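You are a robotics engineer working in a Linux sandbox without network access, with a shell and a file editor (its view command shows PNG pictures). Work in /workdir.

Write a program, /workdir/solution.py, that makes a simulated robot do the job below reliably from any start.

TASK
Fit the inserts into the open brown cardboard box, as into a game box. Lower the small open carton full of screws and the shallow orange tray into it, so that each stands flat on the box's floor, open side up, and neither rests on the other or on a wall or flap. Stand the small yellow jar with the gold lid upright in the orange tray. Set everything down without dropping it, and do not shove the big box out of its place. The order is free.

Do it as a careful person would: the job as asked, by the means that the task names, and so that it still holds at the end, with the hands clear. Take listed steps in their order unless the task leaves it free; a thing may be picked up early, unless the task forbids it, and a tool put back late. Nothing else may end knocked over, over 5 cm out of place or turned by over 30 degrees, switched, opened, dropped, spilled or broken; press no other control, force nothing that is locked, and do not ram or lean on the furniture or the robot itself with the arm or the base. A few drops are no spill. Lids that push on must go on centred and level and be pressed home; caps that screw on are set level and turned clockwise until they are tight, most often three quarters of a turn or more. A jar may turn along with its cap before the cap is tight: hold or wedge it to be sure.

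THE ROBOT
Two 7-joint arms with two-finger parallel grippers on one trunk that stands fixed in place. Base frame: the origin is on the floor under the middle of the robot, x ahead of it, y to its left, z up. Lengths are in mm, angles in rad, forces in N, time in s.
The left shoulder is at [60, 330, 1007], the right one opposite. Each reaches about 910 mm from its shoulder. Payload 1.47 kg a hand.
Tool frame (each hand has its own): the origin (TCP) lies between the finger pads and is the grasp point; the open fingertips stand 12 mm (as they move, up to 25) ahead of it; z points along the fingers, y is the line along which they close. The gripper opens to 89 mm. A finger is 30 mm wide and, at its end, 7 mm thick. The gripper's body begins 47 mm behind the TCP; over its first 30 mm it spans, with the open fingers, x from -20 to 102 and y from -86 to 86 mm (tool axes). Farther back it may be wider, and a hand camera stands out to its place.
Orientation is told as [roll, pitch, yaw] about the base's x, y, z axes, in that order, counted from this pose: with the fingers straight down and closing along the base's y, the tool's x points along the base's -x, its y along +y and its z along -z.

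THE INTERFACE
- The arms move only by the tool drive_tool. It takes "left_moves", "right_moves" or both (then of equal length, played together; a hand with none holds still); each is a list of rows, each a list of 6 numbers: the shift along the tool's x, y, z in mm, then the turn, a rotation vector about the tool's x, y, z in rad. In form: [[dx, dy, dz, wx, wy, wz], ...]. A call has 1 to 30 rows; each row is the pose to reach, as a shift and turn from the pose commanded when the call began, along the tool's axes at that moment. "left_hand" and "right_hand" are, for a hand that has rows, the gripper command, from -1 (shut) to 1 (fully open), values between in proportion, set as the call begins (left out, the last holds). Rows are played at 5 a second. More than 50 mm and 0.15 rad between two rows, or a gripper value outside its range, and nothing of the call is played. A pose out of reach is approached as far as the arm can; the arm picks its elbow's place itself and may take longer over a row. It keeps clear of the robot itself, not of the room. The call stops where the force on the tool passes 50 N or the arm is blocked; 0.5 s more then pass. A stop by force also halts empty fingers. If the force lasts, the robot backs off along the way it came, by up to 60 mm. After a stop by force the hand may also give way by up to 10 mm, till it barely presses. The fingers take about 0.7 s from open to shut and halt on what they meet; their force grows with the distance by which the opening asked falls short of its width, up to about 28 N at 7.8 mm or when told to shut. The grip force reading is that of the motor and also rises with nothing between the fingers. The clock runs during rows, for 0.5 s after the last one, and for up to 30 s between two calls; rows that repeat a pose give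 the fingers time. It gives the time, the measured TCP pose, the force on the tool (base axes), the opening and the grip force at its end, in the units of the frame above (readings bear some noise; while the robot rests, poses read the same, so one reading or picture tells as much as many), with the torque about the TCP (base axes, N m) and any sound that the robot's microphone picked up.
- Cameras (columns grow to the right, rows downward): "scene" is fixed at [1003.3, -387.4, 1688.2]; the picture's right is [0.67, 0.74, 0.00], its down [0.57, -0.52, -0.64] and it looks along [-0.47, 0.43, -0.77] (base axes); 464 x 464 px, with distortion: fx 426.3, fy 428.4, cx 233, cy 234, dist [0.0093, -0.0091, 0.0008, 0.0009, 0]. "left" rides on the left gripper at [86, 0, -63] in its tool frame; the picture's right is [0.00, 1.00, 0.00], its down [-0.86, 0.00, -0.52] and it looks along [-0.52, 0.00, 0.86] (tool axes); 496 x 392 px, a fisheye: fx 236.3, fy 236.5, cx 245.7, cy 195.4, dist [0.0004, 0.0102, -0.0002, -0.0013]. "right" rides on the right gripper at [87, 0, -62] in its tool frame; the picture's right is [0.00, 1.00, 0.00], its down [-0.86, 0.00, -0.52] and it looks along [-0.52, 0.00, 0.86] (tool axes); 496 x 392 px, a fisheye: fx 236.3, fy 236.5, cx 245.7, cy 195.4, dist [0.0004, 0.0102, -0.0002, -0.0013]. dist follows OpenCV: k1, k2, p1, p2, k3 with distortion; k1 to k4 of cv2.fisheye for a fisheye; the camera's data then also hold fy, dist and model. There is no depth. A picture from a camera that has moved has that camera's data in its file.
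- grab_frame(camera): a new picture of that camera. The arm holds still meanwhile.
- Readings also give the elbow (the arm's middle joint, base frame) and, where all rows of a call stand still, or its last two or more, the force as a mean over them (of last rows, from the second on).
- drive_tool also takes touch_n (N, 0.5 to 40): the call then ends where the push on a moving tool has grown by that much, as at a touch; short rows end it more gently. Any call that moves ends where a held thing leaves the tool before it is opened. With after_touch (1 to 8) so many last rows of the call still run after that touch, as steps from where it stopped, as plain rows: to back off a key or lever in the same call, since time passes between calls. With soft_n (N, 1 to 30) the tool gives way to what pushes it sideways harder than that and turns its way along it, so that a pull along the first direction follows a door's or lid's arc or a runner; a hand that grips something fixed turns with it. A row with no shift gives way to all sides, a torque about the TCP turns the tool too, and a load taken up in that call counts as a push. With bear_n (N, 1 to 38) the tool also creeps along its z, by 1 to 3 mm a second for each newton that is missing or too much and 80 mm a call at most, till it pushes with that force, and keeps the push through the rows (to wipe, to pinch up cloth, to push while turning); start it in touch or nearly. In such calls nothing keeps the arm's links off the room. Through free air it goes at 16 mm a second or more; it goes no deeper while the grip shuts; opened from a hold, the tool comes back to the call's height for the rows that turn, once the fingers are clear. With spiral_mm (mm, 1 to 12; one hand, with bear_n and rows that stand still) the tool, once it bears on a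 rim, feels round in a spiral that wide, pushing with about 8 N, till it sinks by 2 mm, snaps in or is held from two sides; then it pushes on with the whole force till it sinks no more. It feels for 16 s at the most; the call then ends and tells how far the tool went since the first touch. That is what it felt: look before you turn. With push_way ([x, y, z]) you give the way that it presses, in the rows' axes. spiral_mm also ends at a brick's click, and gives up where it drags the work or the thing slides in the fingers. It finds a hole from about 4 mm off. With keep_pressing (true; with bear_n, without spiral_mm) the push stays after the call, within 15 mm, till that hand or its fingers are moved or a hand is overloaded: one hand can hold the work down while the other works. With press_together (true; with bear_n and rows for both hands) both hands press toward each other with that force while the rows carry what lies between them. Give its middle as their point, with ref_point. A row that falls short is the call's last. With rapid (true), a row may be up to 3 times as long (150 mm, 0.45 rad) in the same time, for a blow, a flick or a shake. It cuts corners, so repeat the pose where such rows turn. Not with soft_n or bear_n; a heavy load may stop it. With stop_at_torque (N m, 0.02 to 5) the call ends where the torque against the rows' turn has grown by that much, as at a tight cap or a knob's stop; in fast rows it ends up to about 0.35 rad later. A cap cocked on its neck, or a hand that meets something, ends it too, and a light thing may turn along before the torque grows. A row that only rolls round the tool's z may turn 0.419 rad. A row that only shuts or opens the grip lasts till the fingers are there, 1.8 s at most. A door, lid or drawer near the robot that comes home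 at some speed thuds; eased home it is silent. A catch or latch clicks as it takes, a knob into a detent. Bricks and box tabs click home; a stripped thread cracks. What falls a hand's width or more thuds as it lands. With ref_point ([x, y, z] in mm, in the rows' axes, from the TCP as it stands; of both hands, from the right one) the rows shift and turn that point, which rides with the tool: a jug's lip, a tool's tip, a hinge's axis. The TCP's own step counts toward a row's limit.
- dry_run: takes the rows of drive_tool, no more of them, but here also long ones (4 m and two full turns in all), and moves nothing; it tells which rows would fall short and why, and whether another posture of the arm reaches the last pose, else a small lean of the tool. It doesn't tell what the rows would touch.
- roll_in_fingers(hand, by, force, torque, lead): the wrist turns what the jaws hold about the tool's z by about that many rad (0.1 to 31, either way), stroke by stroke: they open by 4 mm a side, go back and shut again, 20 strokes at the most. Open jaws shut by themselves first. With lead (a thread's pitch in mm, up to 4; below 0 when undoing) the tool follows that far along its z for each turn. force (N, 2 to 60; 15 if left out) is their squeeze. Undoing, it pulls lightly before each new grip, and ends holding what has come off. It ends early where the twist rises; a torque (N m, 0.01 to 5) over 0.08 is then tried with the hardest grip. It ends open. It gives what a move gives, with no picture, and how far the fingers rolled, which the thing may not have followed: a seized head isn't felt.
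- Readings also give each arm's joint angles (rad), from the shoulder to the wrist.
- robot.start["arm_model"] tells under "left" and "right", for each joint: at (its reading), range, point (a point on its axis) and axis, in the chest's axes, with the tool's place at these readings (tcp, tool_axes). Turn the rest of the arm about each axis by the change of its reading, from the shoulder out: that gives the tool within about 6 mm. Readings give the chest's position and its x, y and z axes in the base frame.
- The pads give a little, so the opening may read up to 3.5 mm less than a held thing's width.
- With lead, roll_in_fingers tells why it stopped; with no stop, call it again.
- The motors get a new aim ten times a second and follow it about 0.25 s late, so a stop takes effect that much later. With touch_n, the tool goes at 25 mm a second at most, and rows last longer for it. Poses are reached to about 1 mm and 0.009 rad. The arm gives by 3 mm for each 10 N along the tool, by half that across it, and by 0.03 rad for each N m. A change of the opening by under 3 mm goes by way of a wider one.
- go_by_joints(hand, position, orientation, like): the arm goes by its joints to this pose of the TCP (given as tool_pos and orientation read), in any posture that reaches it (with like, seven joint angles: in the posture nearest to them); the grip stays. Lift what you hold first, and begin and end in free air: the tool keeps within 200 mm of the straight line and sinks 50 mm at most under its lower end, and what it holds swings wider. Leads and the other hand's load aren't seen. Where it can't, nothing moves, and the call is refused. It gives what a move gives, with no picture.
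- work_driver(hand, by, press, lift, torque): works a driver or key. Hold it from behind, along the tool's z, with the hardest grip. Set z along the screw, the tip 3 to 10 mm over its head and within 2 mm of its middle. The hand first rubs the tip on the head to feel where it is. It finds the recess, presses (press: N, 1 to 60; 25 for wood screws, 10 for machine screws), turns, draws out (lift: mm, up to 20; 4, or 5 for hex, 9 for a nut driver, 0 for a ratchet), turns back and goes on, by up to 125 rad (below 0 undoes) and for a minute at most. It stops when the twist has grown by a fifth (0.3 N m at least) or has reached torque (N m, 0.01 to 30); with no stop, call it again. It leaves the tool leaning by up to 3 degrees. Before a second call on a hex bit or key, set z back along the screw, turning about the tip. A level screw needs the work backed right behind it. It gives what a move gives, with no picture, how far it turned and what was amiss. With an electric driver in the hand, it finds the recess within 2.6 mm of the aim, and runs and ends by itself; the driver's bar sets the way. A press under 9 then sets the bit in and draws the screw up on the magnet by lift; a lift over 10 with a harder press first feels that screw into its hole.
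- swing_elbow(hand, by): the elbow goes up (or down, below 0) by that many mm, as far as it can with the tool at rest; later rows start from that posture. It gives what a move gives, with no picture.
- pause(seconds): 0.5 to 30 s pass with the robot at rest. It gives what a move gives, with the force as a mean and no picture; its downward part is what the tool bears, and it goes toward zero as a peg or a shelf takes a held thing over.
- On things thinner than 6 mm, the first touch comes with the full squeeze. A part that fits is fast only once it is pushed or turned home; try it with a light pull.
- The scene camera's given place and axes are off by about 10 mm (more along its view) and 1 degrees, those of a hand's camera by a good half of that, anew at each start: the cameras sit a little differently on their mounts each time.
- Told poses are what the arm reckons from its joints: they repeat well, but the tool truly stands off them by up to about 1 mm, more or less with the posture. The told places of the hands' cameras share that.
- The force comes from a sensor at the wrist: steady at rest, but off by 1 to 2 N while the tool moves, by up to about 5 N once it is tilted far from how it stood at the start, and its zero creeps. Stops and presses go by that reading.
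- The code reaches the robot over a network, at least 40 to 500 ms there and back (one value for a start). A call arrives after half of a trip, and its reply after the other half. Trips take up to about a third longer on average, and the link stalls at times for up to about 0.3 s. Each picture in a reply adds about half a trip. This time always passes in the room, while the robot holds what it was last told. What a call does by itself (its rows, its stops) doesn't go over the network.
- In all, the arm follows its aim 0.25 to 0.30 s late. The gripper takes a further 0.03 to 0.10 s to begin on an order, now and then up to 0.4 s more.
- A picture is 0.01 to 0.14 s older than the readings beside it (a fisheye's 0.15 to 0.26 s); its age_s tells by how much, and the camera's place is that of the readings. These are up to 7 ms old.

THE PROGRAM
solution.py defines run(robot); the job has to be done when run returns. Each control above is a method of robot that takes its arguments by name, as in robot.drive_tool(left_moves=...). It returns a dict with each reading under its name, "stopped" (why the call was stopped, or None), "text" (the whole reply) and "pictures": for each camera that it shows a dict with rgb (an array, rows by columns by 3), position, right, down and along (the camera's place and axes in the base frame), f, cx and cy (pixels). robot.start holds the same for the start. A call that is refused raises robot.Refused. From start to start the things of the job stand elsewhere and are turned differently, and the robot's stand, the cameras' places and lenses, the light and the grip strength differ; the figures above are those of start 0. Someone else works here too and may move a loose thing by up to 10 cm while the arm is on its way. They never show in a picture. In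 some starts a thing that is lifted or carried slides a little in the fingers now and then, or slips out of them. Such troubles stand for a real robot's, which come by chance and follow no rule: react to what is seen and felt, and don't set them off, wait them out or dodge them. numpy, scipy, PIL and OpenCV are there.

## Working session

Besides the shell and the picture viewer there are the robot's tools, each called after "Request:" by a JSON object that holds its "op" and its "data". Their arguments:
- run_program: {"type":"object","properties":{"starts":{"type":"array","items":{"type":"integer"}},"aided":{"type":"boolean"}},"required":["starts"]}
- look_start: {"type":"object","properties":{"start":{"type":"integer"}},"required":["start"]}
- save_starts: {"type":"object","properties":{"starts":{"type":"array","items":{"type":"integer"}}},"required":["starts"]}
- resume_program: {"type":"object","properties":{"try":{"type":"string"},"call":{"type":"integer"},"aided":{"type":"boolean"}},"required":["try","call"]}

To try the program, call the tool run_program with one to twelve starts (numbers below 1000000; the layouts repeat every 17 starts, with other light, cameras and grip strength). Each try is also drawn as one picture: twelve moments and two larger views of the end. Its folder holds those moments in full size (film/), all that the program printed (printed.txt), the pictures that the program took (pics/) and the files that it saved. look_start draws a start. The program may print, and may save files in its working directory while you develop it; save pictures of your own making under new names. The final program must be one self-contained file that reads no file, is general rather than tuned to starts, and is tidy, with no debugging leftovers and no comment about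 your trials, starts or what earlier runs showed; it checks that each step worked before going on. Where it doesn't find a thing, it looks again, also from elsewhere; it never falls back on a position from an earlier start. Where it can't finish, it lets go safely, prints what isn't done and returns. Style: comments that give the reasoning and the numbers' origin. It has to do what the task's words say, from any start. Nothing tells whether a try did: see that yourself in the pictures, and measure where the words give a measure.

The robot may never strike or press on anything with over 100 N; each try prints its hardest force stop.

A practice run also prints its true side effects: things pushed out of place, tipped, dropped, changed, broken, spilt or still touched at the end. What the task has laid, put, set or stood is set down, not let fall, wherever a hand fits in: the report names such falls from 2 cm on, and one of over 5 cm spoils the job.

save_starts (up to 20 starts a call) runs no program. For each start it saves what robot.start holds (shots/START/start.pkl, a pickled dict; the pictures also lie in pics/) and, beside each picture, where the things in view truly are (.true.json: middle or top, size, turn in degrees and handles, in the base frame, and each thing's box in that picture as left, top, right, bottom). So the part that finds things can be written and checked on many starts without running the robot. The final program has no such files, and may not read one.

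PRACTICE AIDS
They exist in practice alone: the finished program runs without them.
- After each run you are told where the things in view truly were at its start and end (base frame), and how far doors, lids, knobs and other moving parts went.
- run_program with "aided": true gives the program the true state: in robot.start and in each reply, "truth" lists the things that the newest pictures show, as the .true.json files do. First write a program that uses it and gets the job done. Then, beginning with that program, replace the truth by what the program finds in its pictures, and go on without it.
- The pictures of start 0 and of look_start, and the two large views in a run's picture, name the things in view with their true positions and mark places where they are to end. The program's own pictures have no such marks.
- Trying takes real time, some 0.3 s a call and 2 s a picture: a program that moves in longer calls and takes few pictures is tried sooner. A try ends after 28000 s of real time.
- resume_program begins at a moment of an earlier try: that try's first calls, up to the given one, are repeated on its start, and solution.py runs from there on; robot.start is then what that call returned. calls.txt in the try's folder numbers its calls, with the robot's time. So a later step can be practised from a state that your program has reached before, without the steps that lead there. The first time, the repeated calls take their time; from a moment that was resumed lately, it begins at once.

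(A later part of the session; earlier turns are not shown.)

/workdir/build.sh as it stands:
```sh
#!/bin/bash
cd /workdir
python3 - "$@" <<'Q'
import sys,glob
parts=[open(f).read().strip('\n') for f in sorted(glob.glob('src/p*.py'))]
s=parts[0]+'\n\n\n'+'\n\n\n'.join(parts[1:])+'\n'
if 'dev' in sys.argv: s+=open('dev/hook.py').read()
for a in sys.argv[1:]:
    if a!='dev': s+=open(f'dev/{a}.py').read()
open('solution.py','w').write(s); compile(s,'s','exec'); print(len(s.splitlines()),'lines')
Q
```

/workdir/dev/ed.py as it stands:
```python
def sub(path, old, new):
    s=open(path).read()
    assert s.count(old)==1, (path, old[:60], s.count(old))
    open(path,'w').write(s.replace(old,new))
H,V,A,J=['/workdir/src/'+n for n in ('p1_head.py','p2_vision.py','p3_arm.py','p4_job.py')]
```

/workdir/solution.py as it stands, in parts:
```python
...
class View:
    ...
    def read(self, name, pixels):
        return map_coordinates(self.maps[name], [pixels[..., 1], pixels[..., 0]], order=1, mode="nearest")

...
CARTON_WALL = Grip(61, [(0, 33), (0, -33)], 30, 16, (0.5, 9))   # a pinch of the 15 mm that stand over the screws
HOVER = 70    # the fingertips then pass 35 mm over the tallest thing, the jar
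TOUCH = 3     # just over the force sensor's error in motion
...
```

```bash
cd /workdir && python3 - <<'Q'
exec(open('dev/ed.py').read())
sub(J,"# the fingertips then pass 35 mm over the tallest thing, the jar","# over the grasp; the fingertips then stand 35 mm or more over the thing, and it shows whole")
Q
./build.sh; awk 'length>120{print FILENAME": "FNR": "length}' solution.py; md5sum solution.py; ls runs | grep -E "start30[0-9][0-9]" | head
```

```text
1175 lines
5468b916de98584680011fbc7f481e1f  solution.py
```

Request:
{"op": "run_program", "data": {"starts": [3001,3002,3003,3004,3005,3006,3007,3008,3009,3010,3011,3012]}}

```text
start 3001: the program ran to its end; ended at 245 s after 94 calls; force stops 0; side effects: none; picture: runs/023_start3001/film.png
truly, at the start (base frame, mm): box of wood screws middle [236.0, 412.0, 876.0], turned 81.0 degrees; carton top [305.0, 26.0, 856.0], turned -91.0 degrees; orange sponge dish middle [255.0, -278.0, 861.0], turned 125.0 degrees; small wax jar middle [300.0, -460.0, 885.0], turned -90.0 degrees; orange sponge dish top [255.0, -278.0, 853.0], turned 125.0 degrees; nail middle [570.0, 110.0, 932.0], slid to 0.0 (shut 0.0, open 26.0); open cardboard box middle [302.0, 24.0, 930.0], turned -91.0 degrees; brass hub cover middle [505.0, -60.0, 877.0], turned -89.0 degrees; wax jar lid middle [300.0, -460.0, 918.0], turned -90.0 degrees; pine block middle [570.0, 110.0, 885.0], turned -94.0 degrees; knurled brass nut middle [490.0, -470.0, 859.0], turned -90.0 degrees; cross screwdriver middle [690.0, 60.0, 865.0], turned -78.0 degrees; lamp arm middle [508.0, -233.0, 862.0], turned -89.0 degrees; brass hub cover middle [500.0, -555.0, 856.0], turned -90.0 degrees; patched board middle [670.0, -150.0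, 859.0], turned -84.0 degrees; red wire's sleeve middle [616.0, -340.0, 854.0], slid to 0.0 (shut -45.0, open 45.0)
truly, at the end (base frame, mm): box of wood screws middle [281.0, 51.0, 882.0], turned -1.0 degrees; carton top [305.0, 26.0, 856.0], turned -91.0 degrees; orange sponge dish middle [292.0, -39.0, 867.0], turned 179.0 degrees; small wax jar middle [305.0, -33.0, 895.0], turned 22.0 degrees; orange sponge dish top [292.0, -39.0, 859.0], turned 179.0 degrees; knurled brass nut middle [490.0, -470.0, 859.0], turned -90.0 degrees; brass hub cover middle [500.0, -555.0, 856.0], turned -90.0 degrees; red wire's sleeve middle [616.0, -340.0, 854.0], slid to 0.0 (shut -45.0, open 45.0); solid wire splice middle [616.0, -340.0, 854.0], turned -82.0 degrees; phone middle [560.0, -678.0, 854.0], turned -115.0 degrees; lamp arm middle [508.0, -233.0, 862.0], turned -89.0 degrees; blue wire's sleeve middle [661.0, -350.0, 854.0], slid to 0.0 (shut -45.0, open 45.0); solid wire splice middle [661.0, -350.0, 854.0], turned -95.0 degrees; washer middle [690.0, -460.0, 851.0], turned -90.0 degrees
truly, parts that move: nail slides from 0 (shut) to 26 (open) mm: 0 at the start, 0 to 0 on the way, 0 at the end; red wire's sleeve slides from -45 (shut) to 45 (open) mm: 0 at the start, 0 to 0 on the way, 0 at the end; blue wire's sleeve slides from -45 (shut) to 45 (open) mm: 0 at the start, 0 to 0 on the way, 0 at the end
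Done: carton and tray are in the box, the jar in the tray.

start 3002: the program ran to its end; ended at 236 s after 88 calls; force stops 0; side effects: none; picture: runs/023_start3002/film.png
truly, at the start (base frame, mm): box of wood screws middle [731.0, 426.0, 876.0], turned -110.0 degrees; orange sponge dish middle [554.0, -374.0, 861.0], turned 175.0 degrees; small wax jar middle [550.0, -460.0, 885.0], turned -90.0 degrees; orange sponge dish top [554.0, -374.0, 853.0], turned 175.0 degrees; wax jar lid middle [550.0, -460.0, 918.0], turned -90.0 degrees; open cardboard box middle [597.0, -2.0, 930.0], turned -90.0 degrees; knurled brass nut middle [740.0, -470.0, 859.0], turned -90.0 degrees; lamp arm middle [758.0, -233.0, 862.0], turned -89.0 degrees; brass hub cover middle [750.0, -555.0, 856.0], turned -90.0 degrees
truly, at the end (base frame, mm): box of wood screws middle [579.0, 26.0, 882.0], turned 180.0 degrees; carton top [600.0, 0.0, 856.0], turned -90.0 degrees; orange sponge dish middle [585.0, -65.0, 867.0], turned -180.0 degrees; small wax jar middle [601.0, -57.0, 895.0], turned 1.0 degrees; orange sponge dish top [585.0, -65.0, 859.0], turned -180.0 degrees
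truly, parts that move: nail slides from 0 (shut) to 26 (open) mm: 0 at the start, 0 to 0 on the way, 0 at the end; red wire's sleeve slides from -45 (shut) to 45 (open) mm: 0 at the start, 0 to 0 on the way, 0 at the end; blue wire's sleeve slides from -45 (shut) to 45 (open) mm: 0 at the start, 0 to 0 on the way, 0 at the end
Done: carton and tray are in the box, the jar in the tray.

start 3003: the program ran to its end; ended at 241 s after 88 calls; force stops 0; side effects: none; picture: runs/023_start3003/film.png
truly, at the start (base frame, mm): box of wood screws middle [643.0, 452.0, 876.0], turned -169.0 degrees; carton top [600.0, 50.0, 856.0], turned -90.0 degrees; orange sponge dish middle [596.0, -232.0, 861.0], turned -50.0 degrees; small wax jar middle [550.0, -410.0, 885.0], turned -90.0 degrees; orange sponge dish top [596.0, -232.0, 853.0], turned -50.0 degrees; open cardboard box middle [597.0, 48.0, 930.0], turned -90.0 degrees; wax jar lid middle [550.0, -410.0, 918.0], turned -90.0 degrees
truly, at the end (base frame, mm): box of wood screws middle [579.0, 77.0, 882.0], turned -180.0 degrees; carton top [600.0, 50.0, 856.0], turned -90.0 degrees; orange sponge dish middle [581.0, -13.0, 867.0], turned 0.0 degrees; small wax jar middle [600.0, -7.0, 895.0], turned 0.0 degrees; orange sponge dish top [581.0, -13.0, 859.0], turned 0.0 degrees
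truly, parts that move: nail slides from 0 (shut) to 26 (open) mm: 0 at the start, 0 to 0 on the way, 0 at the end; red wire's sleeve slides from -45 (shut) to 45 (open) mm: 0 at the start, 0 to 0 on the way, 0 at the end; blue wire's sleeve slides from -45 (shut) to 45 (open) mm: 0 at the start, 0 to 0 on the way, 0 at the end
Done: carton and tray are in the box, the jar in the tray.

start 3004: the program ran to its end; ended at 225 s after 85 calls; force stops 0; side effects: none; picture: runs/023_start3004/film.png
truly, at the start (base frame, mm): box of wood screws middle [644.0, 460.0, 876.0], turned -47.0 degrees; orange sponge dish middle [524.0, -264.0, 861.0], turned 10.0 degrees; small wax jar middle [550.0, -410.0, 885.0], turned -90.0 degrees; orange sponge dish top [524.0, -264.0, 853.0], turned 10.0 degrees; open cardboard box middle [597.0, 48.0, 930.0], turned -90.0 degrees; wax jar lid middle [550.0, -410.0, 918.0], turned -90.0 degrees
truly, at the end (base frame, mm): box of wood screws middle [576.0, 74.0, 882.0], turned 1.0 degrees; carton top [600.0, 50.0, 856.0], turned -90.0 degrees; orange sponge dish middle [584.0, -15.0, 867.0], turned 0.0 degrees; small wax jar middle [602.0, -10.0, 895.0], turned 0.0 degrees; orange sponge dish top [584.0, -15.0, 859.0], turned 0.0 degrees
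truly, parts that move: nail slides from 0 (shut) to 26 (open) mm: 0 at the start, 0 to 0 on the way, 0 at the end; red wire's sleeve slides from -45 (shut) to 45 (open) mm: 0 at the start, 0 to 0 on the way, 0 at the end; blue wire's sleeve slides from -45 (shut) to 45 (open) mm: 0 at the start, 0 to 0 on the way, 0 at the end
Done: carton and tray are in the box, the jar in the tray.

start 3005: the program ran to its end; ended at 257 s after 99 calls; force stops 0; side effects: none; picture: runs/023_start3005/film.png
truly, at the start (base frame, mm): box of wood screws middle [683.0, 390.0, 876.0], turned 67.0 degrees; carton top [600.0, 50.0, 856.0], turned -90.0 degrees; orange sponge dish middle [622.0, -172.0, 861.0], turned -23.0 degrees; small wax jar middle [550.0, -410.0, 885.0], turned -90.0 degrees; orange sponge dish top [622.0, -172.0, 853.0], turned -23.0 degrees; wax jar lid middle [550.0, -410.0, 918.0], turned -90.0 degrees; open cardboard box middle [597.0, 48.0, 930.0], turned -90.0 degrees
truly, at the end (base frame, mm): box of wood screws middle [577.0, 77.0, 882.0], turned 0.0 degrees; carton top [600.0, 50.0, 856.0], turned -90.0 degrees; orange sponge dish middle [584.0, -15.0, 867.0], turned 180.0 degrees; small wax jar middle [600.0, -9.0, 895.0], turned -1.0 degrees; orange sponge dish top [584.0, -15.0, 859.0], turned 180.0 degrees
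truly, parts that move: nail slides from 0 (shut) to 26 (open) mm: 0 at the start, 0 to 0 on the way, 0 at the end; red wire's sleeve slides from -45 (shut) to 45 (open) mm: 0 at the start, 0 to 0 on the way, 0 at the end; blue wire's sleeve slides from -45 (shut) to 45 (open) mm: 0 at the start, 0 to 0 on the way, 0 at the end
Done: carton and tray are in the box, the jar in the tray.

start 3006: the program ran to its end; ended at 243 s after 96 calls; force stops 0; side effects: none; picture: runs/023_start3006/film.png
truly, at the start (base frame, mm): box of wood screws middle [663.0, 433.0, 876.0], turned 87.0 degrees; carton top [562.0, 112.0, 856.0], turned -93.0 degrees; orange sponge dish middle [556.0, -293.0, 861.0], turned 138.0 degrees; small wax jar middle [550.0, -410.0, 885.0], turned -90.0 degrees; orange sponge dish top [556.0, -293.0, 853.0], turned 138.0 degrees; open cardboard box middle [559.0, 110.0, 930.0], turned -93.0 degrees; wax jar lid middle [550.0, -410.0, 918.0], turned -90.0 degrees
truly, at the end (base frame, mm): box of wood screws middle [543.0, 140.0, 882.0], turned 176.0 degrees; carton top [562.0, 112.0, 856.0], turned -93.0 degrees; orange sponge dish middle [543.0, 49.0, 867.0], turned 176.0 degrees; small wax jar middle [560.0, 57.0, 895.0], turned -3.0 degrees; orange sponge dish top [543.0, 49.0, 859.0], turned 176.0 degrees
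truly, parts that move: red wire's sleeve slides from -45 (shut) to 45 (open) mm: 0 at the start, 0 to 0 on the way, 0 at the end; blue wire's sleeve slides from -45 (shut) to 45 (open) mm: 0 at the start, 0 to 0 on the way, 0 at the end; nail slides from 0 (shut) to 26 (open) mm: 0 at the start, 0 to 0 on the way, 0 at the end
Trouble with the tray: it has been moved
Done: carton and tray are in the box, the jar in the tray.

start 3007: the program ran to its end; ended at 246 s after 89 calls; force stops 0; side effects: none; picture: runs/023_start3007/film.png
truly, at the start (base frame, mm): box of wood screws middle [646.0, 285.0, 876.0], turned 110.0 degrees; orange sponge dish middle [653.0, -293.0, 861.0], turned 95.0 degrees; small wax jar middle [550.0, -410.0, 885.0], turned -90.0 degrees; orange sponge dish top [653.0, -293.0, 853.0], turned 95.0 degrees; wax jar lid middle [550.0, -410.0, 918.0], turned -90.0 degrees; open cardboard box middle [577.0, 21.0, 930.0], turned -92.0 degrees
truly, at the end (base frame, mm): box of wood screws middle [558.0, 51.0, 882.0], turned 178.0 degrees; carton top [580.0, 23.0, 856.0], turned -92.0 degrees; orange sponge dish middle [563.0, -41.0, 867.0], turned -1.0 degrees; small wax jar middle [580.0, -36.0, 895.0], turned -2.0 degrees; orange sponge dish top [563.0, -41.0, 859.0], turned -1.0 degrees
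truly, parts that move: nail slides from 0 (shut) to 26 (open) mm: 0 at the start, 0 to 0 on the way, 0 at the end; red wire's sleeve slides from -45 (shut) to 45 (open) mm: 0 at the start, 0 to 0 on the way, 0 at the end; blue wire's sleeve slides from -45 (shut) to 45 (open) mm: 0 at the start, 0 to 0 on the way, 0 at the end
Done: carton and tray are in the box, the jar in the tray.

start 3008: the program ran to its end; ended at 274 s after 108 calls; force stops 0; side effects: none; picture: runs/023_start3008/film.png
truly, at the start (base frame, mm): box of wood screws middle [753.0, 380.0, 876.0], turned -142.0 degrees; carton top [600.0, 0.0, 856.0], turned -90.0 degrees; orange sponge dish middle [550.0, -227.0, 861.0], turned -153.0 degrees; small wax jar middle [550.0, -460.0, 885.0], turned -90.0 degrees; orange sponge dish top [550.0, -227.0, 853.0], turned -153.0 degrees; wax jar lid middle [550.0, -460.0, 918.0], turned -90.0 degrees; open cardboard box middle [597.0, -2.0, 930.0], turned -90.0 degrees
truly, at the end (base frame, mm): box of wood screws middle [579.0, 25.0, 882.0], turned -180.0 degrees; carton top [600.0, 0.0, 856.0], turned -90.0 degrees; orange sponge dish middle [585.0, -65.0, 867.0], turned 180.0 degrees; small wax jar middle [599.0, -58.0, 895.0], turned 0.0 degrees; orange sponge dish top [585.0, -65.0, 859.0], turned 180.0 degrees
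truly, parts that move: nail slides from 0 (shut) to 26 (open) mm: 0 at the start, 0 to 0 on the way, 0 at the end; red wire's sleeve slides from -45 (shut) to 45 (open) mm: 0 at the start, 0 to 0 on the way, 0 at the end; blue wire's sleeve slides from -45 (shut) to 45 (open) mm: 0 at the start, 0 to 0 on the way, 0 at the end
Trouble with the tray: it has been moved
Done: carton and tray are in the box, the jar in the tray.

start 3009: the program ran to its end; ended at 244 s after 88 calls; force stops 0; side effects: none; picture: runs/023_start3009/film.png
truly, at the start (base frame, mm): box of wood screws middle [675.0, 423.0, 876.0], turned -135.0 degrees; orange sponge dish middle [605.0, -302.0, 861.0], turned 170.0 degrees; small wax jar middle [550.0, -410.0, 885.0], turned -90.0 degrees; orange sponge dish top [605.0, -302.0, 853.0], turned 170.0 degrees; open cardboard box middle [549.0, 73.0, 930.0], turned 85.0 degrees; wax jar lid middle [550.0, -410.0, 918.0], turned -90.0 degrees
truly, at the end (base frame, mm): box of wood screws middle [526.0, 98.0, 882.0], turned 175.0 degrees; carton top [546.0, 71.0, 856.0], turned 85.0 degrees; orange sponge dish middle [525.0, 7.0, 867.0], turned 175.0 degrees; small wax jar middle [542.0, 12.0, 895.0], turned -5.0 degrees; orange sponge dish top [525.0, 7.0, 859.0], turned 175.0 degrees
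truly, parts that move: nail slides from 0 (shut) to 26 (open) mm: 0 at the start, 0 to 0 on the way, 0 at the end; red wire's sleeve slides from -45 (shut) to 45 (open) mm: 0 at the start, 0 to 0 on the way, 0 at the end; blue wire's sleeve slides from -45 (shut) to 45 (open) mm: 0 at the start, 0 to 0 on the way, 0 at the end
Done: carton and tray are in the box, the jar in the tray.

start 3010: the program ran to its end; ended at 264 s after 100 calls; force stops 0; side effects: none; picture: runs/023_start3010/film.png
truly, at the start (base frame, mm): box of wood screws middle [707.0, 536.0, 876.0], turned -23.0 degrees; carton top [551.0, 109.0, 856.0], turned 99.0 degrees; orange sponge dish middle [521.0, -222.0, 861.0], turned 35.0 degrees; small wax jar middle [550.0, -360.0, 885.0], turned -90.0 degrees; orange sponge dish top [521.0, -222.0, 853.0], turned 35.0 degrees; open cardboard box middle [553.0, 111.0, 930.0], turned 99.0 degrees; wax jar lid middle [550.0, -360.0, 918.0], turned -90.0 degrees; brass hub cover middle [755.0, 40.0, 877.0], turned -89.0 degrees
truly, at the end (base frame, mm): box of wood screws middle [524.0, 129.0, 882.0], turned 9.0 degrees; carton top [551.0, 109.0, 856.0], turned 99.0 degrees; orange sponge dish middle [546.0, 43.0, 867.0], turned 9.0 degrees; small wax jar middle [561.0, 53.0, 895.0], turned -13.0 degrees; orange sponge dish top [546.0, 43.0, 859.0], turned 9.0 degrees
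truly, parts that move: red wire's sleeve slides from -45 (shut) to 45 (open) mm: 0 at the start, 0 to 0 on the way, 0 at the end; blue wire's sleeve slides from -45 (shut) to 45 (open) mm: 0 at the start, 0 to 0 on the way, 0 at the end; nail slides from 0 (shut) to 26 (open) mm: 0 at the start, 0 to 0 on the way, 0 at the end
Trouble with the tray: it has been moved
Done: carton and tray are in the box, the jar in the tray.

start 3011: the program ran to its end; ended at 257 s after 95 calls; force stops 0; side effects: none; picture: runs/023_start3011/film.png
truly, at the start (base frame, mm): box of wood screws middle [465.0, 442.0, 876.0], turned -89.0 degrees; carton top [300.0, 50.0, 856.0], turned -90.0 degrees; orange sponge dish middle [254.0, -216.0, 861.0], turned 150.0 degrees; small wax jar middle [250.0, -410.0, 885.0], turned -90.0 degrees; orange sponge dish top [254.0, -216.0, 853.0], turned 150.0 degrees; open cardboard box middle [297.0, 48.0, 930.0], turned -90.0 degrees; nail middle [520.0, 160.0, 932.0], slid to 0.0 (shut 0.0, open 26.0); brass hub cover middle [455.0, -10.0, 877.0], turned -89.0 degrees; pine block middle [520.0, 160.0, 885.0], turned -94.0 degrees; lamp arm middle [458.0, -183.0, 862.0], turned -89.0 degrees; wax jar lid middle [250.0, -410.0, 918.0], turned -90.0 degrees; cross screwdriver middle [640.0, 110.0, 865.0], turned -78.0 degrees; patched board middle [620.0, -100.0, 859.0], turned -84.0 degrees; knurled brass nut middle [440.0, -420.0, 859.0], turned -90.0 degrees; solid wire splice middle [566.0, -290.0, 854.0], turned -82.0 degrees; red wire's sleeve middle [566.0, -290.0, 854.0], slid to 0.0 (shut -45.0, open 45.0)
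truly, at the end (base frame, mm): box of wood screws middle [278.0, 74.0, 882.0], turned 180.0 degrees; carton top [300.0, 50.0, 856.0], turned -90.0 degrees; orange sponge dish middle [285.0, -15.0, 867.0], turned 0.0 degrees; small wax jar middle [301.0, -6.0, 895.0], turned 0.0 degrees; orange sponge dish top [285.0, -15.0, 859.0], turned 0.0 degrees; knurled brass nut middle [440.0, -420.0, 859.0], turned -90.0 degrees; brass hub cover middle [450.0, -505.0, 856.0], turned -90.0 degrees; phone middle [510.0, -628.0, 854.0], turned -115.0 degrees; red wire's sleeve middle [566.0, -290.0, 854.0], slid to 0.0 (shut -45.0, open 45.0); solid wire splice middle [566.0, -290.0, 854.0], turned -82.0 degrees; washer middle [640.0, -410.0, 851.0], turned -90.0 degrees; nail middle [520.0, 160.0, 932.0], slid to 0.0 (shut 0.0, open 26.0); charging plug middle [591.0, -666.0, 855.0], turned -115.0 degrees; blue wire's sleeve middle [611.0, -300.0, 854.0], slid to 0.0 (shut -45.0, open 45.0); solid wire splice middle [611.0, -300.0, 854.0], turned -95.0 degrees; lamp arm middle [458.0, -183.0, 862.0], turned -89.0 degrees
truly, parts that move: nail slides from 0 (shut) to 26 (open) mm: 0 at the start, 0 to 0 on the way, 0 at the end; red wire's sleeve slides from -45 (shut) to 45 (open) mm: 0 at the start, 0 to 0 on the way, 0 at the end; blue wire's sleeve slides from -45 (shut) to 45 (open) mm: 0 at the start, 0 to 0 on the way, 0 at the end; middle left small parts cabinet drawer slides from 0 (shut) to 109 (open) mm: 0 at the start, 0 to 0 on the way, 0 at the end; bottom left small parts cabinet drawer slides from 0 (shut) to 109 (open) mm: 0 at the start, 0 to 0 on the way, 0 at the end
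Done: carton and tray are in the box, the jar in the tray.

start 3012: the program ran to its end; ended at 274 s after 103 calls; force stops 0; side effects: none; picture: runs/023_start3012/film.png
truly, at the start (base frame, mm): box of wood screws middle [241.0, 460.0, 876.0], turned 9.0 degrees; carton top [263.0, 43.0, 856.0], turned -97.0 degrees; orange sponge dish middle [298.0, -298.0, 861.0], turned -136.0 degrees; small wax jar middle [250.0, -410.0, 885.0], turned -90.0 degrees; orange sponge dish top [298.0, -298.0, 853.0], turned -136.0 degrees; open cardboard box middle [260.0, 41.0, 930.0], turned -97.0 degrees; nail middle [520.0, 160.0, 932.0], slid to 0.0 (shut 0.0, open 26.0); brass hub cover middle [455.0, -10.0, 877.0], turned -89.0 degrees; wax jar lid middle [250.0, -410.0, 918.0], turned -90.0 degrees; pine block middle [520.0, 160.0, 885.0], turned -94.0 degrees; knurled brass nut middle [440.0, -420.0, 859.0], turned -90.0 degrees; lamp arm middle [458.0, -183.0, 862.0], turned -89.0 degrees; cross screwdriver middle [640.0, 110.0, 865.0], turned -78.0 degrees; brass hub cover middle [450.0, -505.0, 856.0], turned -90.0 degrees; solid wire splice middle [566.0, -290.0, 854.0], turned -82.0 degrees; red wire's sleeve middle [566.0, -290.0, 854.0], slid to 0.0 (shut -45.0, open 45.0)
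truly, at the end (base frame, mm): box of wood screws middle [243.0, 71.0, 882.0], turned -7.0 degrees; carton top [263.0, 43.0, 856.0], turned -97.0 degrees; orange sponge dish middle [239.0, -19.0, 867.0], turned 173.0 degrees; small wax jar middle [256.0, -15.0, 895.0], turned -7.0 degrees; orange sponge dish top [239.0, -19.0, 859.0], turned 173.0 degrees; knurled brass nut middle [440.0, -420.0, 859.0], turned -90.0 degrees; brass hub cover middle [450.0, -505.0, 856.0], turned -90.0 degrees; phone middle [510.0, -628.0, 854.0], turned -115.0 degrees; red wire's sleeve middle [566.0, -290.0, 854.0], slid to 0.0 (shut -45.0, open 45.0); solid wire splice middle [566.0, -290.0, 854.0], turned -82.0 degrees; washer middle [640.0, -410.0, 851.0], turned -90.0 degrees; nail middle [520.0, 160.0, 932.0], slid to 0.0 (shut 0.0, open 26.0); blue wire's sleeve middle [611.0, -300.0, 854.0], slid to 0.0 (shut -45.0, open 45.0); solid wire splice middle [611.0, -300.0, 854.0], turned -95.0 degrees; charging plug middle [591.0, -666.0, 855.0], turned -115.0 degrees; lamp arm middle [458.0, -183.0, 862.0], turned -89.0 degrees
truly, parts that move: nail slides from 0 (shut) to 26 (open) mm: 0 at the start, 0 to 0 on the way, 0 at the end; red wire's sleeve slides from -45 (shut) to 45 (open) mm: 0 at the start, 0 to 0 on the way, 0 at the end; blue wire's sleeve slides from -45 (shut) to 45 (open) mm: 0 at the start, 0 to 0 on the way, 0 at the end
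Trouble with the tray: it has been moved
Done: carton and tray are in the box, the jar in the tray.
```

Request:
{"op": "run_program", "data": {"starts": [3013,3014,3015,3016,3017,41213,52377,63590,174822,385061,696344,907715]}}

```text
start 3013: the program ran to its end; ended at 243 s after 88 calls; force stops 0; side effects: none; picture: runs/024_start3013/film.png
truly, at the start (base frame, mm): box of wood screws middle [683.0, 556.0, 876.0], turned -171.0 degrees; carton top [600.0, 100.0, 856.0], turned -90.0 degrees; orange sponge dish middle [592.0, -235.0, 861.0], turned 153.0 degrees; small wax jar middle [550.0, -360.0, 885.0], turned -90.0 degrees; orange sponge dish top [592.0, -235.0, 853.0], turned 153.0 degrees; open cardboard box middle [597.0, 98.0, 930.0], turned -90.0 degrees; wax jar lid middle [550.0, -360.0, 918.0], turned -90.0 degrees
truly, at the end (base frame, mm): box of wood screws middle [580.0, 127.0, 882.0], turned 180.0 degrees; carton top [600.0, 100.0, 856.0], turned -90.0 degrees; orange sponge dish middle [586.0, 36.0, 867.0], turned -180.0 degrees; small wax jar middle [602.0, 43.0, 895.0], turned -23.0 degrees; orange sponge dish top [586.0, 36.0, 859.0], turned -180.0 degrees
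truly, parts that move: nail slides from 0 (shut) to 26 (open) mm: 0 at the start, 0 to 0 on the way, 0 at the end; red wire's sleeve slides from -45 (shut) to 45 (open) mm: 0 at the start, 0 to 0 on the way, 0 at the end; blue wire's sleeve slides from -45 (shut) to 45 (open) mm: 0 at the start, 0 to 0 on the way, 0 at the end
Done: carton and tray are in the box, the jar in the tray.

start 3014: the program ran to its end; ended at 251 s after 89 calls; force stops 0; side effects: none; picture: runs/024_start3014/film.png
truly, at the start (base frame, mm): box of wood screws middle [589.0, 298.0, 876.0], turned -132.0 degrees; carton top [600.0, 50.0, 856.0], turned -90.0 degrees; orange sponge dish middle [642.0, -257.0, 861.0], turned -81.0 degrees; small wax jar middle [550.0, -410.0, 885.0], turned -90.0 degrees; orange sponge dish top [642.0, -257.0, 853.0], turned -81.0 degrees; wax jar lid middle [550.0, -410.0, 918.0], turned -90.0 degrees; open cardboard box middle [597.0, 48.0, 930.0], turned -90.0 degrees; lamp arm middle [758.0, -183.0, 862.0], turned -89.0 degrees; knurled brass nut middle [740.0, -420.0, 859.0], turned -90.0 degrees
truly, at the end (base frame, mm): box of wood screws middle [579.0, 75.0, 882.0], turned 180.0 degrees; carton top [600.0, 50.0, 856.0], turned -90.0 degrees; orange sponge dish middle [586.0, -15.0, 867.0], turned -179.0 degrees; small wax jar middle [601.0, -7.0, 895.0], turned 1.0 degrees; orange sponge dish top [586.0, -15.0, 859.0], turned -179.0 degrees
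truly, parts that move: nail slides from 0 (shut) to 26 (open) mm: 0 at the start, 0 to 0 on the way, 0 at the end; red wire's sleeve slides from -45 (shut) to 45 (open) mm: 0 at the start, 0 to 0 on the way, 0 at the end; blue wire's sleeve slides from -45 (shut) to 45 (open) mm: 0 at the start, 0 to 0 on the way, 0 at the end
Done: carton and tray are in the box, the jar in the tray.

start 3015: the program ran to its end; ended at 231 s after 93 calls; force stops 0; side effects: none; picture: runs/024_start3015/film.png
truly, at the start (base frame, mm): box of wood screws middle [697.0, 441.0, 876.0], turned -30.0 degrees; carton top [581.0, 119.0, 856.0], turned 90.0 degrees; orange sponge dish middle [612.0, -263.0, 861.0], turned -45.0 degrees; small wax jar middle [550.0, -410.0, 885.0], turned -90.0 degrees; orange sponge dish top [612.0, -263.0, 853.0], turned -45.0 degrees; wax jar lid middle [550.0, -410.0, 918.0], turned -90.0 degrees; lamp arm middle [758.0, -183.0, 862.0], turned -89.0 degrees; open cardboard box middle [584.0, 121.0, 930.0], turned 90.0 degrees; knurled brass nut middle [740.0, -420.0, 859.0], turned -90.0 degrees; brass hub cover middle [755.0, -10.0, 877.0], turned -89.0 degrees
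truly, at the end (base frame, mm): box of wood screws middle [559.0, 145.0, 882.0], turned 0.0 degrees; carton top [581.0, 119.0, 856.0], turned 90.0 degrees; orange sponge dish middle [565.0, 55.0, 867.0], turned 0.0 degrees; small wax jar middle [582.0, 62.0, 895.0], turned 0.0 degrees; orange sponge dish top [565.0, 55.0, 859.0], turned 0.0 degrees
truly, parts that move: nail slides from 0 (shut) to 26 (open) mm: 0 at the start, 0 to 0 on the way, 0 at the end; red wire's sleeve slides from -45 (shut) to 45 (open) mm: 0 at the start, 0 to 0 on the way, 0 at the end; blue wire's sleeve slides from -45 (shut) to 45 (open) mm: 0 at the start, 0 to 0 on the way, 0 at the end
Done: carton and tray are in the box, the jar in the tray.

start 3016: the program ran to its end; ended at 231 s after 86 calls; force stops 0; side effects: none; picture: runs/024_start3016/film.png
truly, at the start (base frame, mm): box of wood screws middle [630.0, 362.0, 876.0], turned -126.0 degrees; carton top [600.0, 50.0, 856.0], turned -90.0 degrees; orange sponge dish middle [537.0, -314.0, 861.0], turned -3.0 degrees; small wax jar middle [550.0, -410.0, 885.0], turned -90.0 degrees; orange sponge dish top [537.0, -314.0, 853.0], turned -3.0 degrees; open cardboard box middle [597.0, 48.0, 930.0], turned -90.0 degrees; wax jar lid middle [550.0, -410.0, 918.0], turned -90.0 degrees
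truly, at the end (base frame, mm): box of wood screws middle [580.0, 77.0, 882.0], turned 180.0 degrees; carton top [600.0, 50.0, 856.0], turned -90.0 degrees; orange sponge dish middle [581.0, -13.0, 867.0], turned -1.0 degrees; small wax jar middle [600.0, -6.0, 895.0], turned 0.0 degrees; orange sponge dish top [581.0, -13.0, 859.0], turned -1.0 degrees
truly, parts that move: nail slides from 0 (shut) to 26 (open) mm: 0 at the start, 0 to 0 on the way, 0 at the end; red wire's sleeve slides from -45 (shut) to 45 (open) mm: 0 at the start, 0 to 0 on the way, 0 at the end; blue wire's sleeve slides from -45 (shut) to 45 (open) mm: 0 at the start, 0 to 0 on the way, 0 at the end
Done: carton and tray are in the box, the jar in the tray.

start 3017: the program ran to its end; ended at 277 s after 96 calls; force stops 0; side effects: none; picture: runs/024_start3017/film.png
truly, at the start (base frame, mm): box of wood screws middle [759.0, 401.0, 876.0], turned 126.0 degrees; carton top [558.0, 32.0, 856.0], turned 88.0 degrees; orange sponge dish middle [518.0, -195.0, 861.0], turned 85.0 degrees; small wax jar middle [550.0, -460.0, 885.0], turned -90.0 degrees; orange sponge dish top [518.0, -195.0, 853.0], turned 85.0 degrees; wax jar lid middle [550.0, -460.0, 918.0], turned -90.0 degrees; open cardboard box middle [561.0, 34.0, 930.0], turned 88.0 degrees; lamp arm middle [758.0, -233.0, 862.0], turned -89.0 degrees; knurled brass nut middle [740.0, -470.0, 859.0], turned -90.0 degrees
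truly, at the end (base frame, mm): box of wood screws middle [534.0, 60.0, 882.0], turned 178.0 degrees; carton top [558.0, 32.0, 856.0], turned 88.0 degrees; orange sponge dish middle [542.0, -29.0, 867.0], turned 178.0 degrees; small wax jar middle [556.0, -25.0, 895.0], turned -2.0 degrees; orange sponge dish top [542.0, -29.0, 859.0], turned 178.0 degrees
truly, parts that move: nail slides from 0 (shut) to 26 (open) mm: 0 at the start, 0 to 0 on the way, 0 at the end; red wire's sleeve slides from -45 (shut) to 45 (open) mm: 0 at the start, 0 to 0 on the way, 0 at the end; blue wire's sleeve slides from -45 (shut) to 45 (open) mm: 0 at the start, 0 to 0 on the way, 0 at the end
Done: carton and tray are in the box, the jar in the tray.

start 41213: the program ran to its end; ended at 260 s after 90 calls; force stops 0; side effects: none; picture: runs/024_start41213/film.png
truly, at the start (base frame, mm): box of wood screws middle [589.0, 298.0, 876.0], turned -132.0 degrees; carton top [600.0, 50.0, 856.0], turned -90.0 degrees; orange sponge dish middle [642.0, -257.0, 861.0], turned -81.0 degrees; small wax jar middle [550.0, -410.0, 885.0], turned -90.0 degrees; orange sponge dish top [642.0, -257.0, 853.0], turned -81.0 degrees; open cardboard box middle [597.0, 48.0, 930.0], turned -90.0 degrees; wax jar lid middle [550.0, -410.0, 918.0], turned -90.0 degrees; brass hub cover middle [755.0, -10.0, 877.0], turned -89.0 degrees
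truly, at the end (base frame, mm): box of wood screws middle [577.0, 78.0, 882.0], turned 180.0 degrees; carton top [600.0, 50.0, 856.0], turned -90.0 degrees; orange sponge dish middle [584.0, -14.0, 867.0], turned 179.0 degrees; small wax jar middle [599.0, -5.0, 895.0], turned 0.0 degrees; orange sponge dish top [584.0, -14.0, 859.0], turned 179.0 degrees
truly, parts that move: nail slides from 0 (shut) to 26 (open) mm: 0 at the start, 0 to 0 on the way, 0 at the end; red wire's sleeve slides from -45 (shut) to 45 (open) mm: 0 at the start, 0 to 0 on the way, 0 at the end; blue wire's sleeve slides from -45 (shut) to 45 (open) mm: 0 at the start, 0 to 0 on the way, 0 at the end
Done: carton and tray are in the box, the jar in the tray.

start 52377: the program ran to its end; ended at 242 s after 93 calls; force stops 0; side effects: none; picture: runs/024_start52377/film.png
truly, at the start (base frame, mm): box of wood screws middle [675.0, 423.0, 876.0], turned -135.0 degrees; orange sponge dish middle [605.0, -302.0, 861.0], turned 170.0 degrees; small wax jar middle [550.0, -410.0, 885.0], turned -90.0 degrees; orange sponge dish top [605.0, -302.0, 853.0], turned 170.0 degrees; open cardboard box middle [549.0, 73.0, 930.0], turned 85.0 degrees; wax jar lid middle [550.0, -410.0, 918.0], turned -90.0 degrees; lamp arm middle [758.0, -183.0, 862.0], turned -89.0 degrees
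truly, at the end (base frame, mm): box of wood screws middle [527.0, 97.0, 882.0], turned 176.0 degrees; carton top [546.0, 71.0, 856.0], turned 85.0 degrees; orange sponge dish middle [524.0, 8.0, 867.0], turned 175.0 degrees; small wax jar middle [542.0, 14.0, 895.0], turned -5.0 degrees; orange sponge dish top [524.0, 8.0, 859.0], turned 175.0 degrees
truly, parts that move: nail slides from 0 (shut) to 26 (open) mm: 0 at the start, 0 to 0 on the way, 0 at the end; red wire's sleeve slides from -45 (shut) to 45 (open) mm: 0 at the start, 0 to 0 on the way, 0 at the end; blue wire's sleeve slides from -45 (shut) to 45 (open) mm: 0 at the start, 0 to 0 on the way, 0 at the end
Trouble with the tray: it has been moved
Done: carton and tray are in the box, the jar in the tray.

start 63590: the program ran to its end; ended at 227 s after 89 calls; force stops 0; side effects: none; picture: runs/024_start63590/film.png
truly, at the start (base frame, mm): box of wood screws middle [731.0, 426.0, 876.0], turned -110.0 degrees; carton top [600.0, 0.0, 856.0], turned -90.0 degrees; orange sponge dish middle [554.0, -374.0, 861.0], turned 175.0 degrees; small wax jar middle [550.0, -460.0, 885.0], turned -90.0 degrees; orange sponge dish top [554.0, -374.0, 853.0], turned 175.0 degrees; open cardboard box middle [597.0, -2.0, 930.0], turned -90.0 degrees; wax jar lid middle [550.0, -460.0, 918.0], turned -90.0 degrees
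truly, at the end (base frame, mm): box of wood screws middle [576.0, 26.0, 882.0], turned 180.0 degrees; carton top [600.0, 0.0, 856.0], turned -90.0 degrees; orange sponge dish middle [585.0, -65.0, 867.0], turned 180.0 degrees; small wax jar middle [601.0, -59.0, 895.0], turned -1.0 degrees; orange sponge dish top [585.0, -65.0, 859.0], turned 180.0 degrees
truly, parts that move: nail slides from 0 (shut) to 26 (open) mm: 0 at the start, 0 to 0 on the way, 0 at the end; red wire's sleeve slides from -45 (shut) to 45 (open) mm: 0 at the start, 0 to 0 on the way, 0 at the end; blue wire's sleeve slides from -45 (shut) to 45 (open) mm: 0 at the start, 0 to 0 on the way, 0 at the end
Done: carton and tray are in the box, the jar in the tray.

start 174822: the program ran to its end; ended at 240 s after 85 calls; force stops 0; side effects: none; picture: runs/024_start174822/film.png
truly, at the start (base frame, mm): box of wood screws middle [643.0, 452.0, 876.0], turned -169.0 degrees; carton top [600.0, 50.0, 856.0], turned -90.0 degrees; orange sponge dish middle [596.0, -232.0, 861.0], turned -50.0 degrees; small wax jar middle [550.0, -410.0, 885.0], turned -90.0 degrees; orange sponge dish top [596.0, -232.0, 853.0], turned -50.0 degrees; open cardboard box middle [597.0, 48.0, 930.0], turned -90.0 degrees; wax jar lid middle [550.0, -410.0, 918.0], turned -90.0 degrees
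truly, at the end (base frame, mm): box of wood screws middle [577.0, 74.0, 882.0], turned -179.0 degrees; carton top [600.0, 50.0, 856.0], turned -90.0 degrees; orange sponge dish middle [587.0, -15.0, 867.0], turned 0.0 degrees; small wax jar middle [601.0, -7.0, 895.0], turned 0.0 degrees; orange sponge dish top [587.0, -15.0, 859.0], turned 0.0 degrees
truly, parts that move: nail slides from 0 (shut) to 26 (open) mm: 0 at the start, 0 to 0 on the way, 0 at the end; red wire's sleeve slides from -45 (shut) to 45 (open) mm: 0 at the start, 0 to 0 on the way, 0 at the end; blue wire's sleeve slides from -45 (shut) to 45 (open) mm: 0 at the start, 0 to 0 on the way, 0 at the end
Done: carton and tray are in the box, the jar in the tray.

start 385061: the program ran to its end; ended at 238 s after 88 calls; force stops 0; side effects: none; picture: runs/024_start385061/film.png
truly, at the start (base frame, mm): box of wood screws middle [643.0, 452.0, 876.0], turned -169.0 degrees; carton top [600.0, 50.0, 856.0], turned -90.0 degrees; orange sponge dish middle [596.0, -232.0, 861.0], turned -50.0 degrees; small wax jar middle [550.0, -410.0, 885.0], turned -90.0 degrees; orange sponge dish top [596.0, -232.0, 853.0], turned -50.0 degrees; open cardboard box middle [597.0, 48.0, 930.0], turned -90.0 degrees; wax jar lid middle [550.0, -410.0, 918.0], turned -90.0 degrees
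truly, at the end (base frame, mm): box of wood screws middle [583.0, 76.0, 882.0], turned 180.0 degrees; carton top [600.0, 50.0, 856.0], turned -90.0 degrees; orange sponge dish middle [585.0, -14.0, 867.0], turned 0.0 degrees; small wax jar middle [600.0, -7.0, 895.0], turned 0.0 degrees; orange sponge dish top [585.0, -14.0, 859.0], turned 0.0 degrees
truly, parts that move: nail slides from 0 (shut) to 26 (open) mm: 0 at the start, 0 to 0 on the way, 0 at the end; red wire's sleeve slides from -45 (shut) to 45 (open) mm: 0 at the start, 0 to 0 on the way, 0 at the end; blue wire's sleeve slides from -45 (shut) to 45 (open) mm: 0 at the start, 0 to 0 on the way, 0 at the end
Done: carton and tray are in the box, the jar in the tray.

start 696344: the program ran to its end; ended at 242 s after 92 calls; force stops 0; side effects: none; picture: runs/024_start696344/film.png
truly, at the start (base frame, mm): box of wood screws middle [630.0, 362.0, 876.0], turned -126.0 degrees; orange sponge dish middle [537.0, -314.0, 861.0], turned -3.0 degrees; small wax jar middle [550.0, -410.0, 885.0], turned -90.0 degrees; orange sponge dish top [537.0, -314.0, 853.0], turned -3.0 degrees; open cardboard box middle [597.0, 48.0, 930.0], turned -90.0 degrees; wax jar lid middle [550.0, -410.0, 918.0], turned -90.0 degrees
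truly, at the end (base frame, mm): box of wood screws middle [578.0, 73.0, 882.0], turned 180.0 degrees; carton top [600.0, 50.0, 856.0], turned -90.0 degrees; orange sponge dish middle [588.0, -18.0, 867.0], turned -1.0 degrees; small wax jar middle [600.0, -13.0, 895.0], turned -1.0 degrees; orange sponge dish top [588.0, -18.0, 859.0], turned -1.0 degrees
truly, parts that move: nail slides from 0 (shut) to 26 (open) mm: 0 at the start, 0 to 0 on the way, 0 at the end; red wire's sleeve slides from -45 (shut) to 45 (open) mm: 0 at the start, 0 to 0 on the way, 0 at the end; blue wire's sleeve slides from -45 (shut) to 45 (open) mm: 0 at the start, 0 to 0 on the way, 0 at the end
Done: carton and tray are in the box, the jar in the tray.

start 907715: the program ran to its end; ended at 280 s after 108 calls; force stops 0; side effects: none; picture: runs/024_start907715/film.png
truly, at the start (base frame, mm): box of wood screws middle [675.0, 423.0, 876.0], turned -135.0 degrees; orange sponge dish middle [605.0, -302.0, 861.0], turned 170.0 degrees; small wax jar middle [550.0, -410.0, 885.0], turned -90.0 degrees; orange sponge dish top [605.0, -302.0, 853.0], turned 170.0 degrees; open cardboard box middle [549.0, 73.0, 930.0], turned 85.0 degrees; wax jar lid middle [550.0, -410.0, 918.0], turned -90.0 degrees
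truly, at the end (base frame, mm): box of wood screws middle [527.0, 98.0, 882.0], turned 175.0 degrees; carton top [546.0, 71.0, 856.0], turned 85.0 degrees; orange sponge dish middle [529.0, 6.0, 867.0], turned 174.0 degrees; small wax jar middle [542.0, 12.0, 895.0], turned -6.0 degrees; orange sponge dish top [529.0, 6.0, 859.0], turned 174.0 degrees
truly, parts that move: nail slides from 0 (shut) to 26 (open) mm: 0 at the start, 0 to 0 on the way, 0 at the end; red wire's sleeve slides from -45 (shut) to 45 (open) mm: 0 at the start, 0 to 0 on the way, 0 at the end; blue wire's sleeve slides from -45 (shut) to 45 (open) mm: 0 at the start, 0 to 0 on the way, 0 at the end
Trouble with the tray: it has been moved
Done: carton and tray are in the box, the jar in the tray.
```

```bash
cd /workdir && md5sum solution.py && python3 - <<'Q'
import glob,cv2,numpy as np
ims=[]
for r in sorted(glob.glob('runs/02[34]_start*')):
    p=sorted(glob.glob(r+'/pics/*.png'))[-1]
    im=cv2.imread(p)[40:280,110:390].copy()
    cv2.putText(im,r.split('start')[1],(4,16),0,.55,(0,255,0),2); ims.append(cv2.resize(im,None,fx=.9,fy=.9,interpolation=cv2.INTER_AREA))
cv2.imwrite('dev/ends.png',np.vstack([np.hstack(ims[i:i+6]) for i in range(0,24,6)]))
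Q
cat runs/02[34]_start*/printed.txt | sort | uniq -c; grep -il thud runs/02[34]_start*/calls.txt | wc -l
```

```text
5468b916de98584680011fbc7f481e1f  solution.py
     24 Done: carton and tray are in the box, the jar in the tray.
      6 Trouble with the tray: it has been moved
0
```

View /workdir/dev/ends.png

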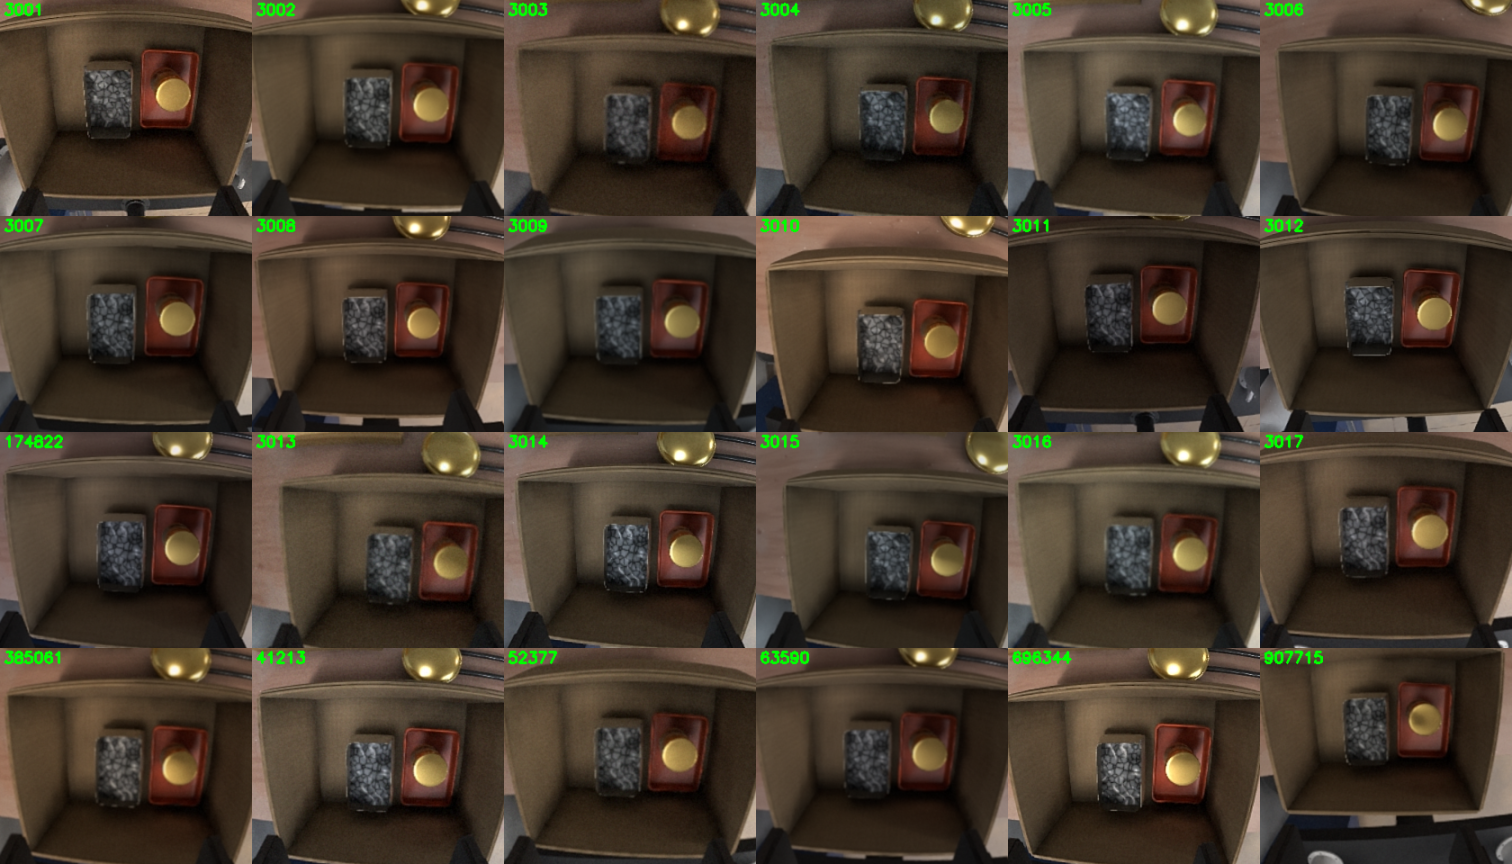

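View /workdir/runs/024_start907715/film.png

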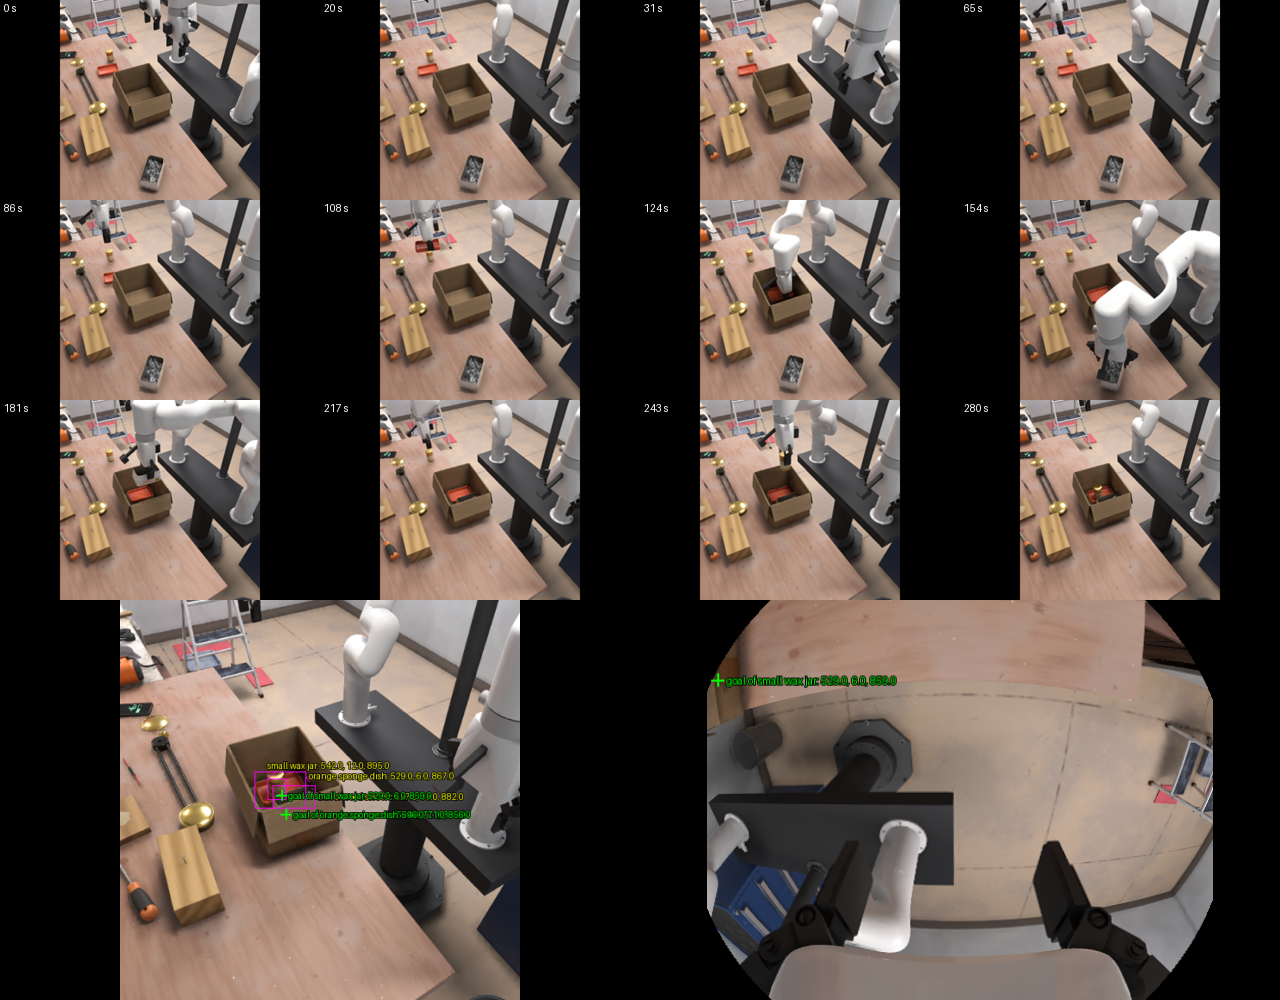

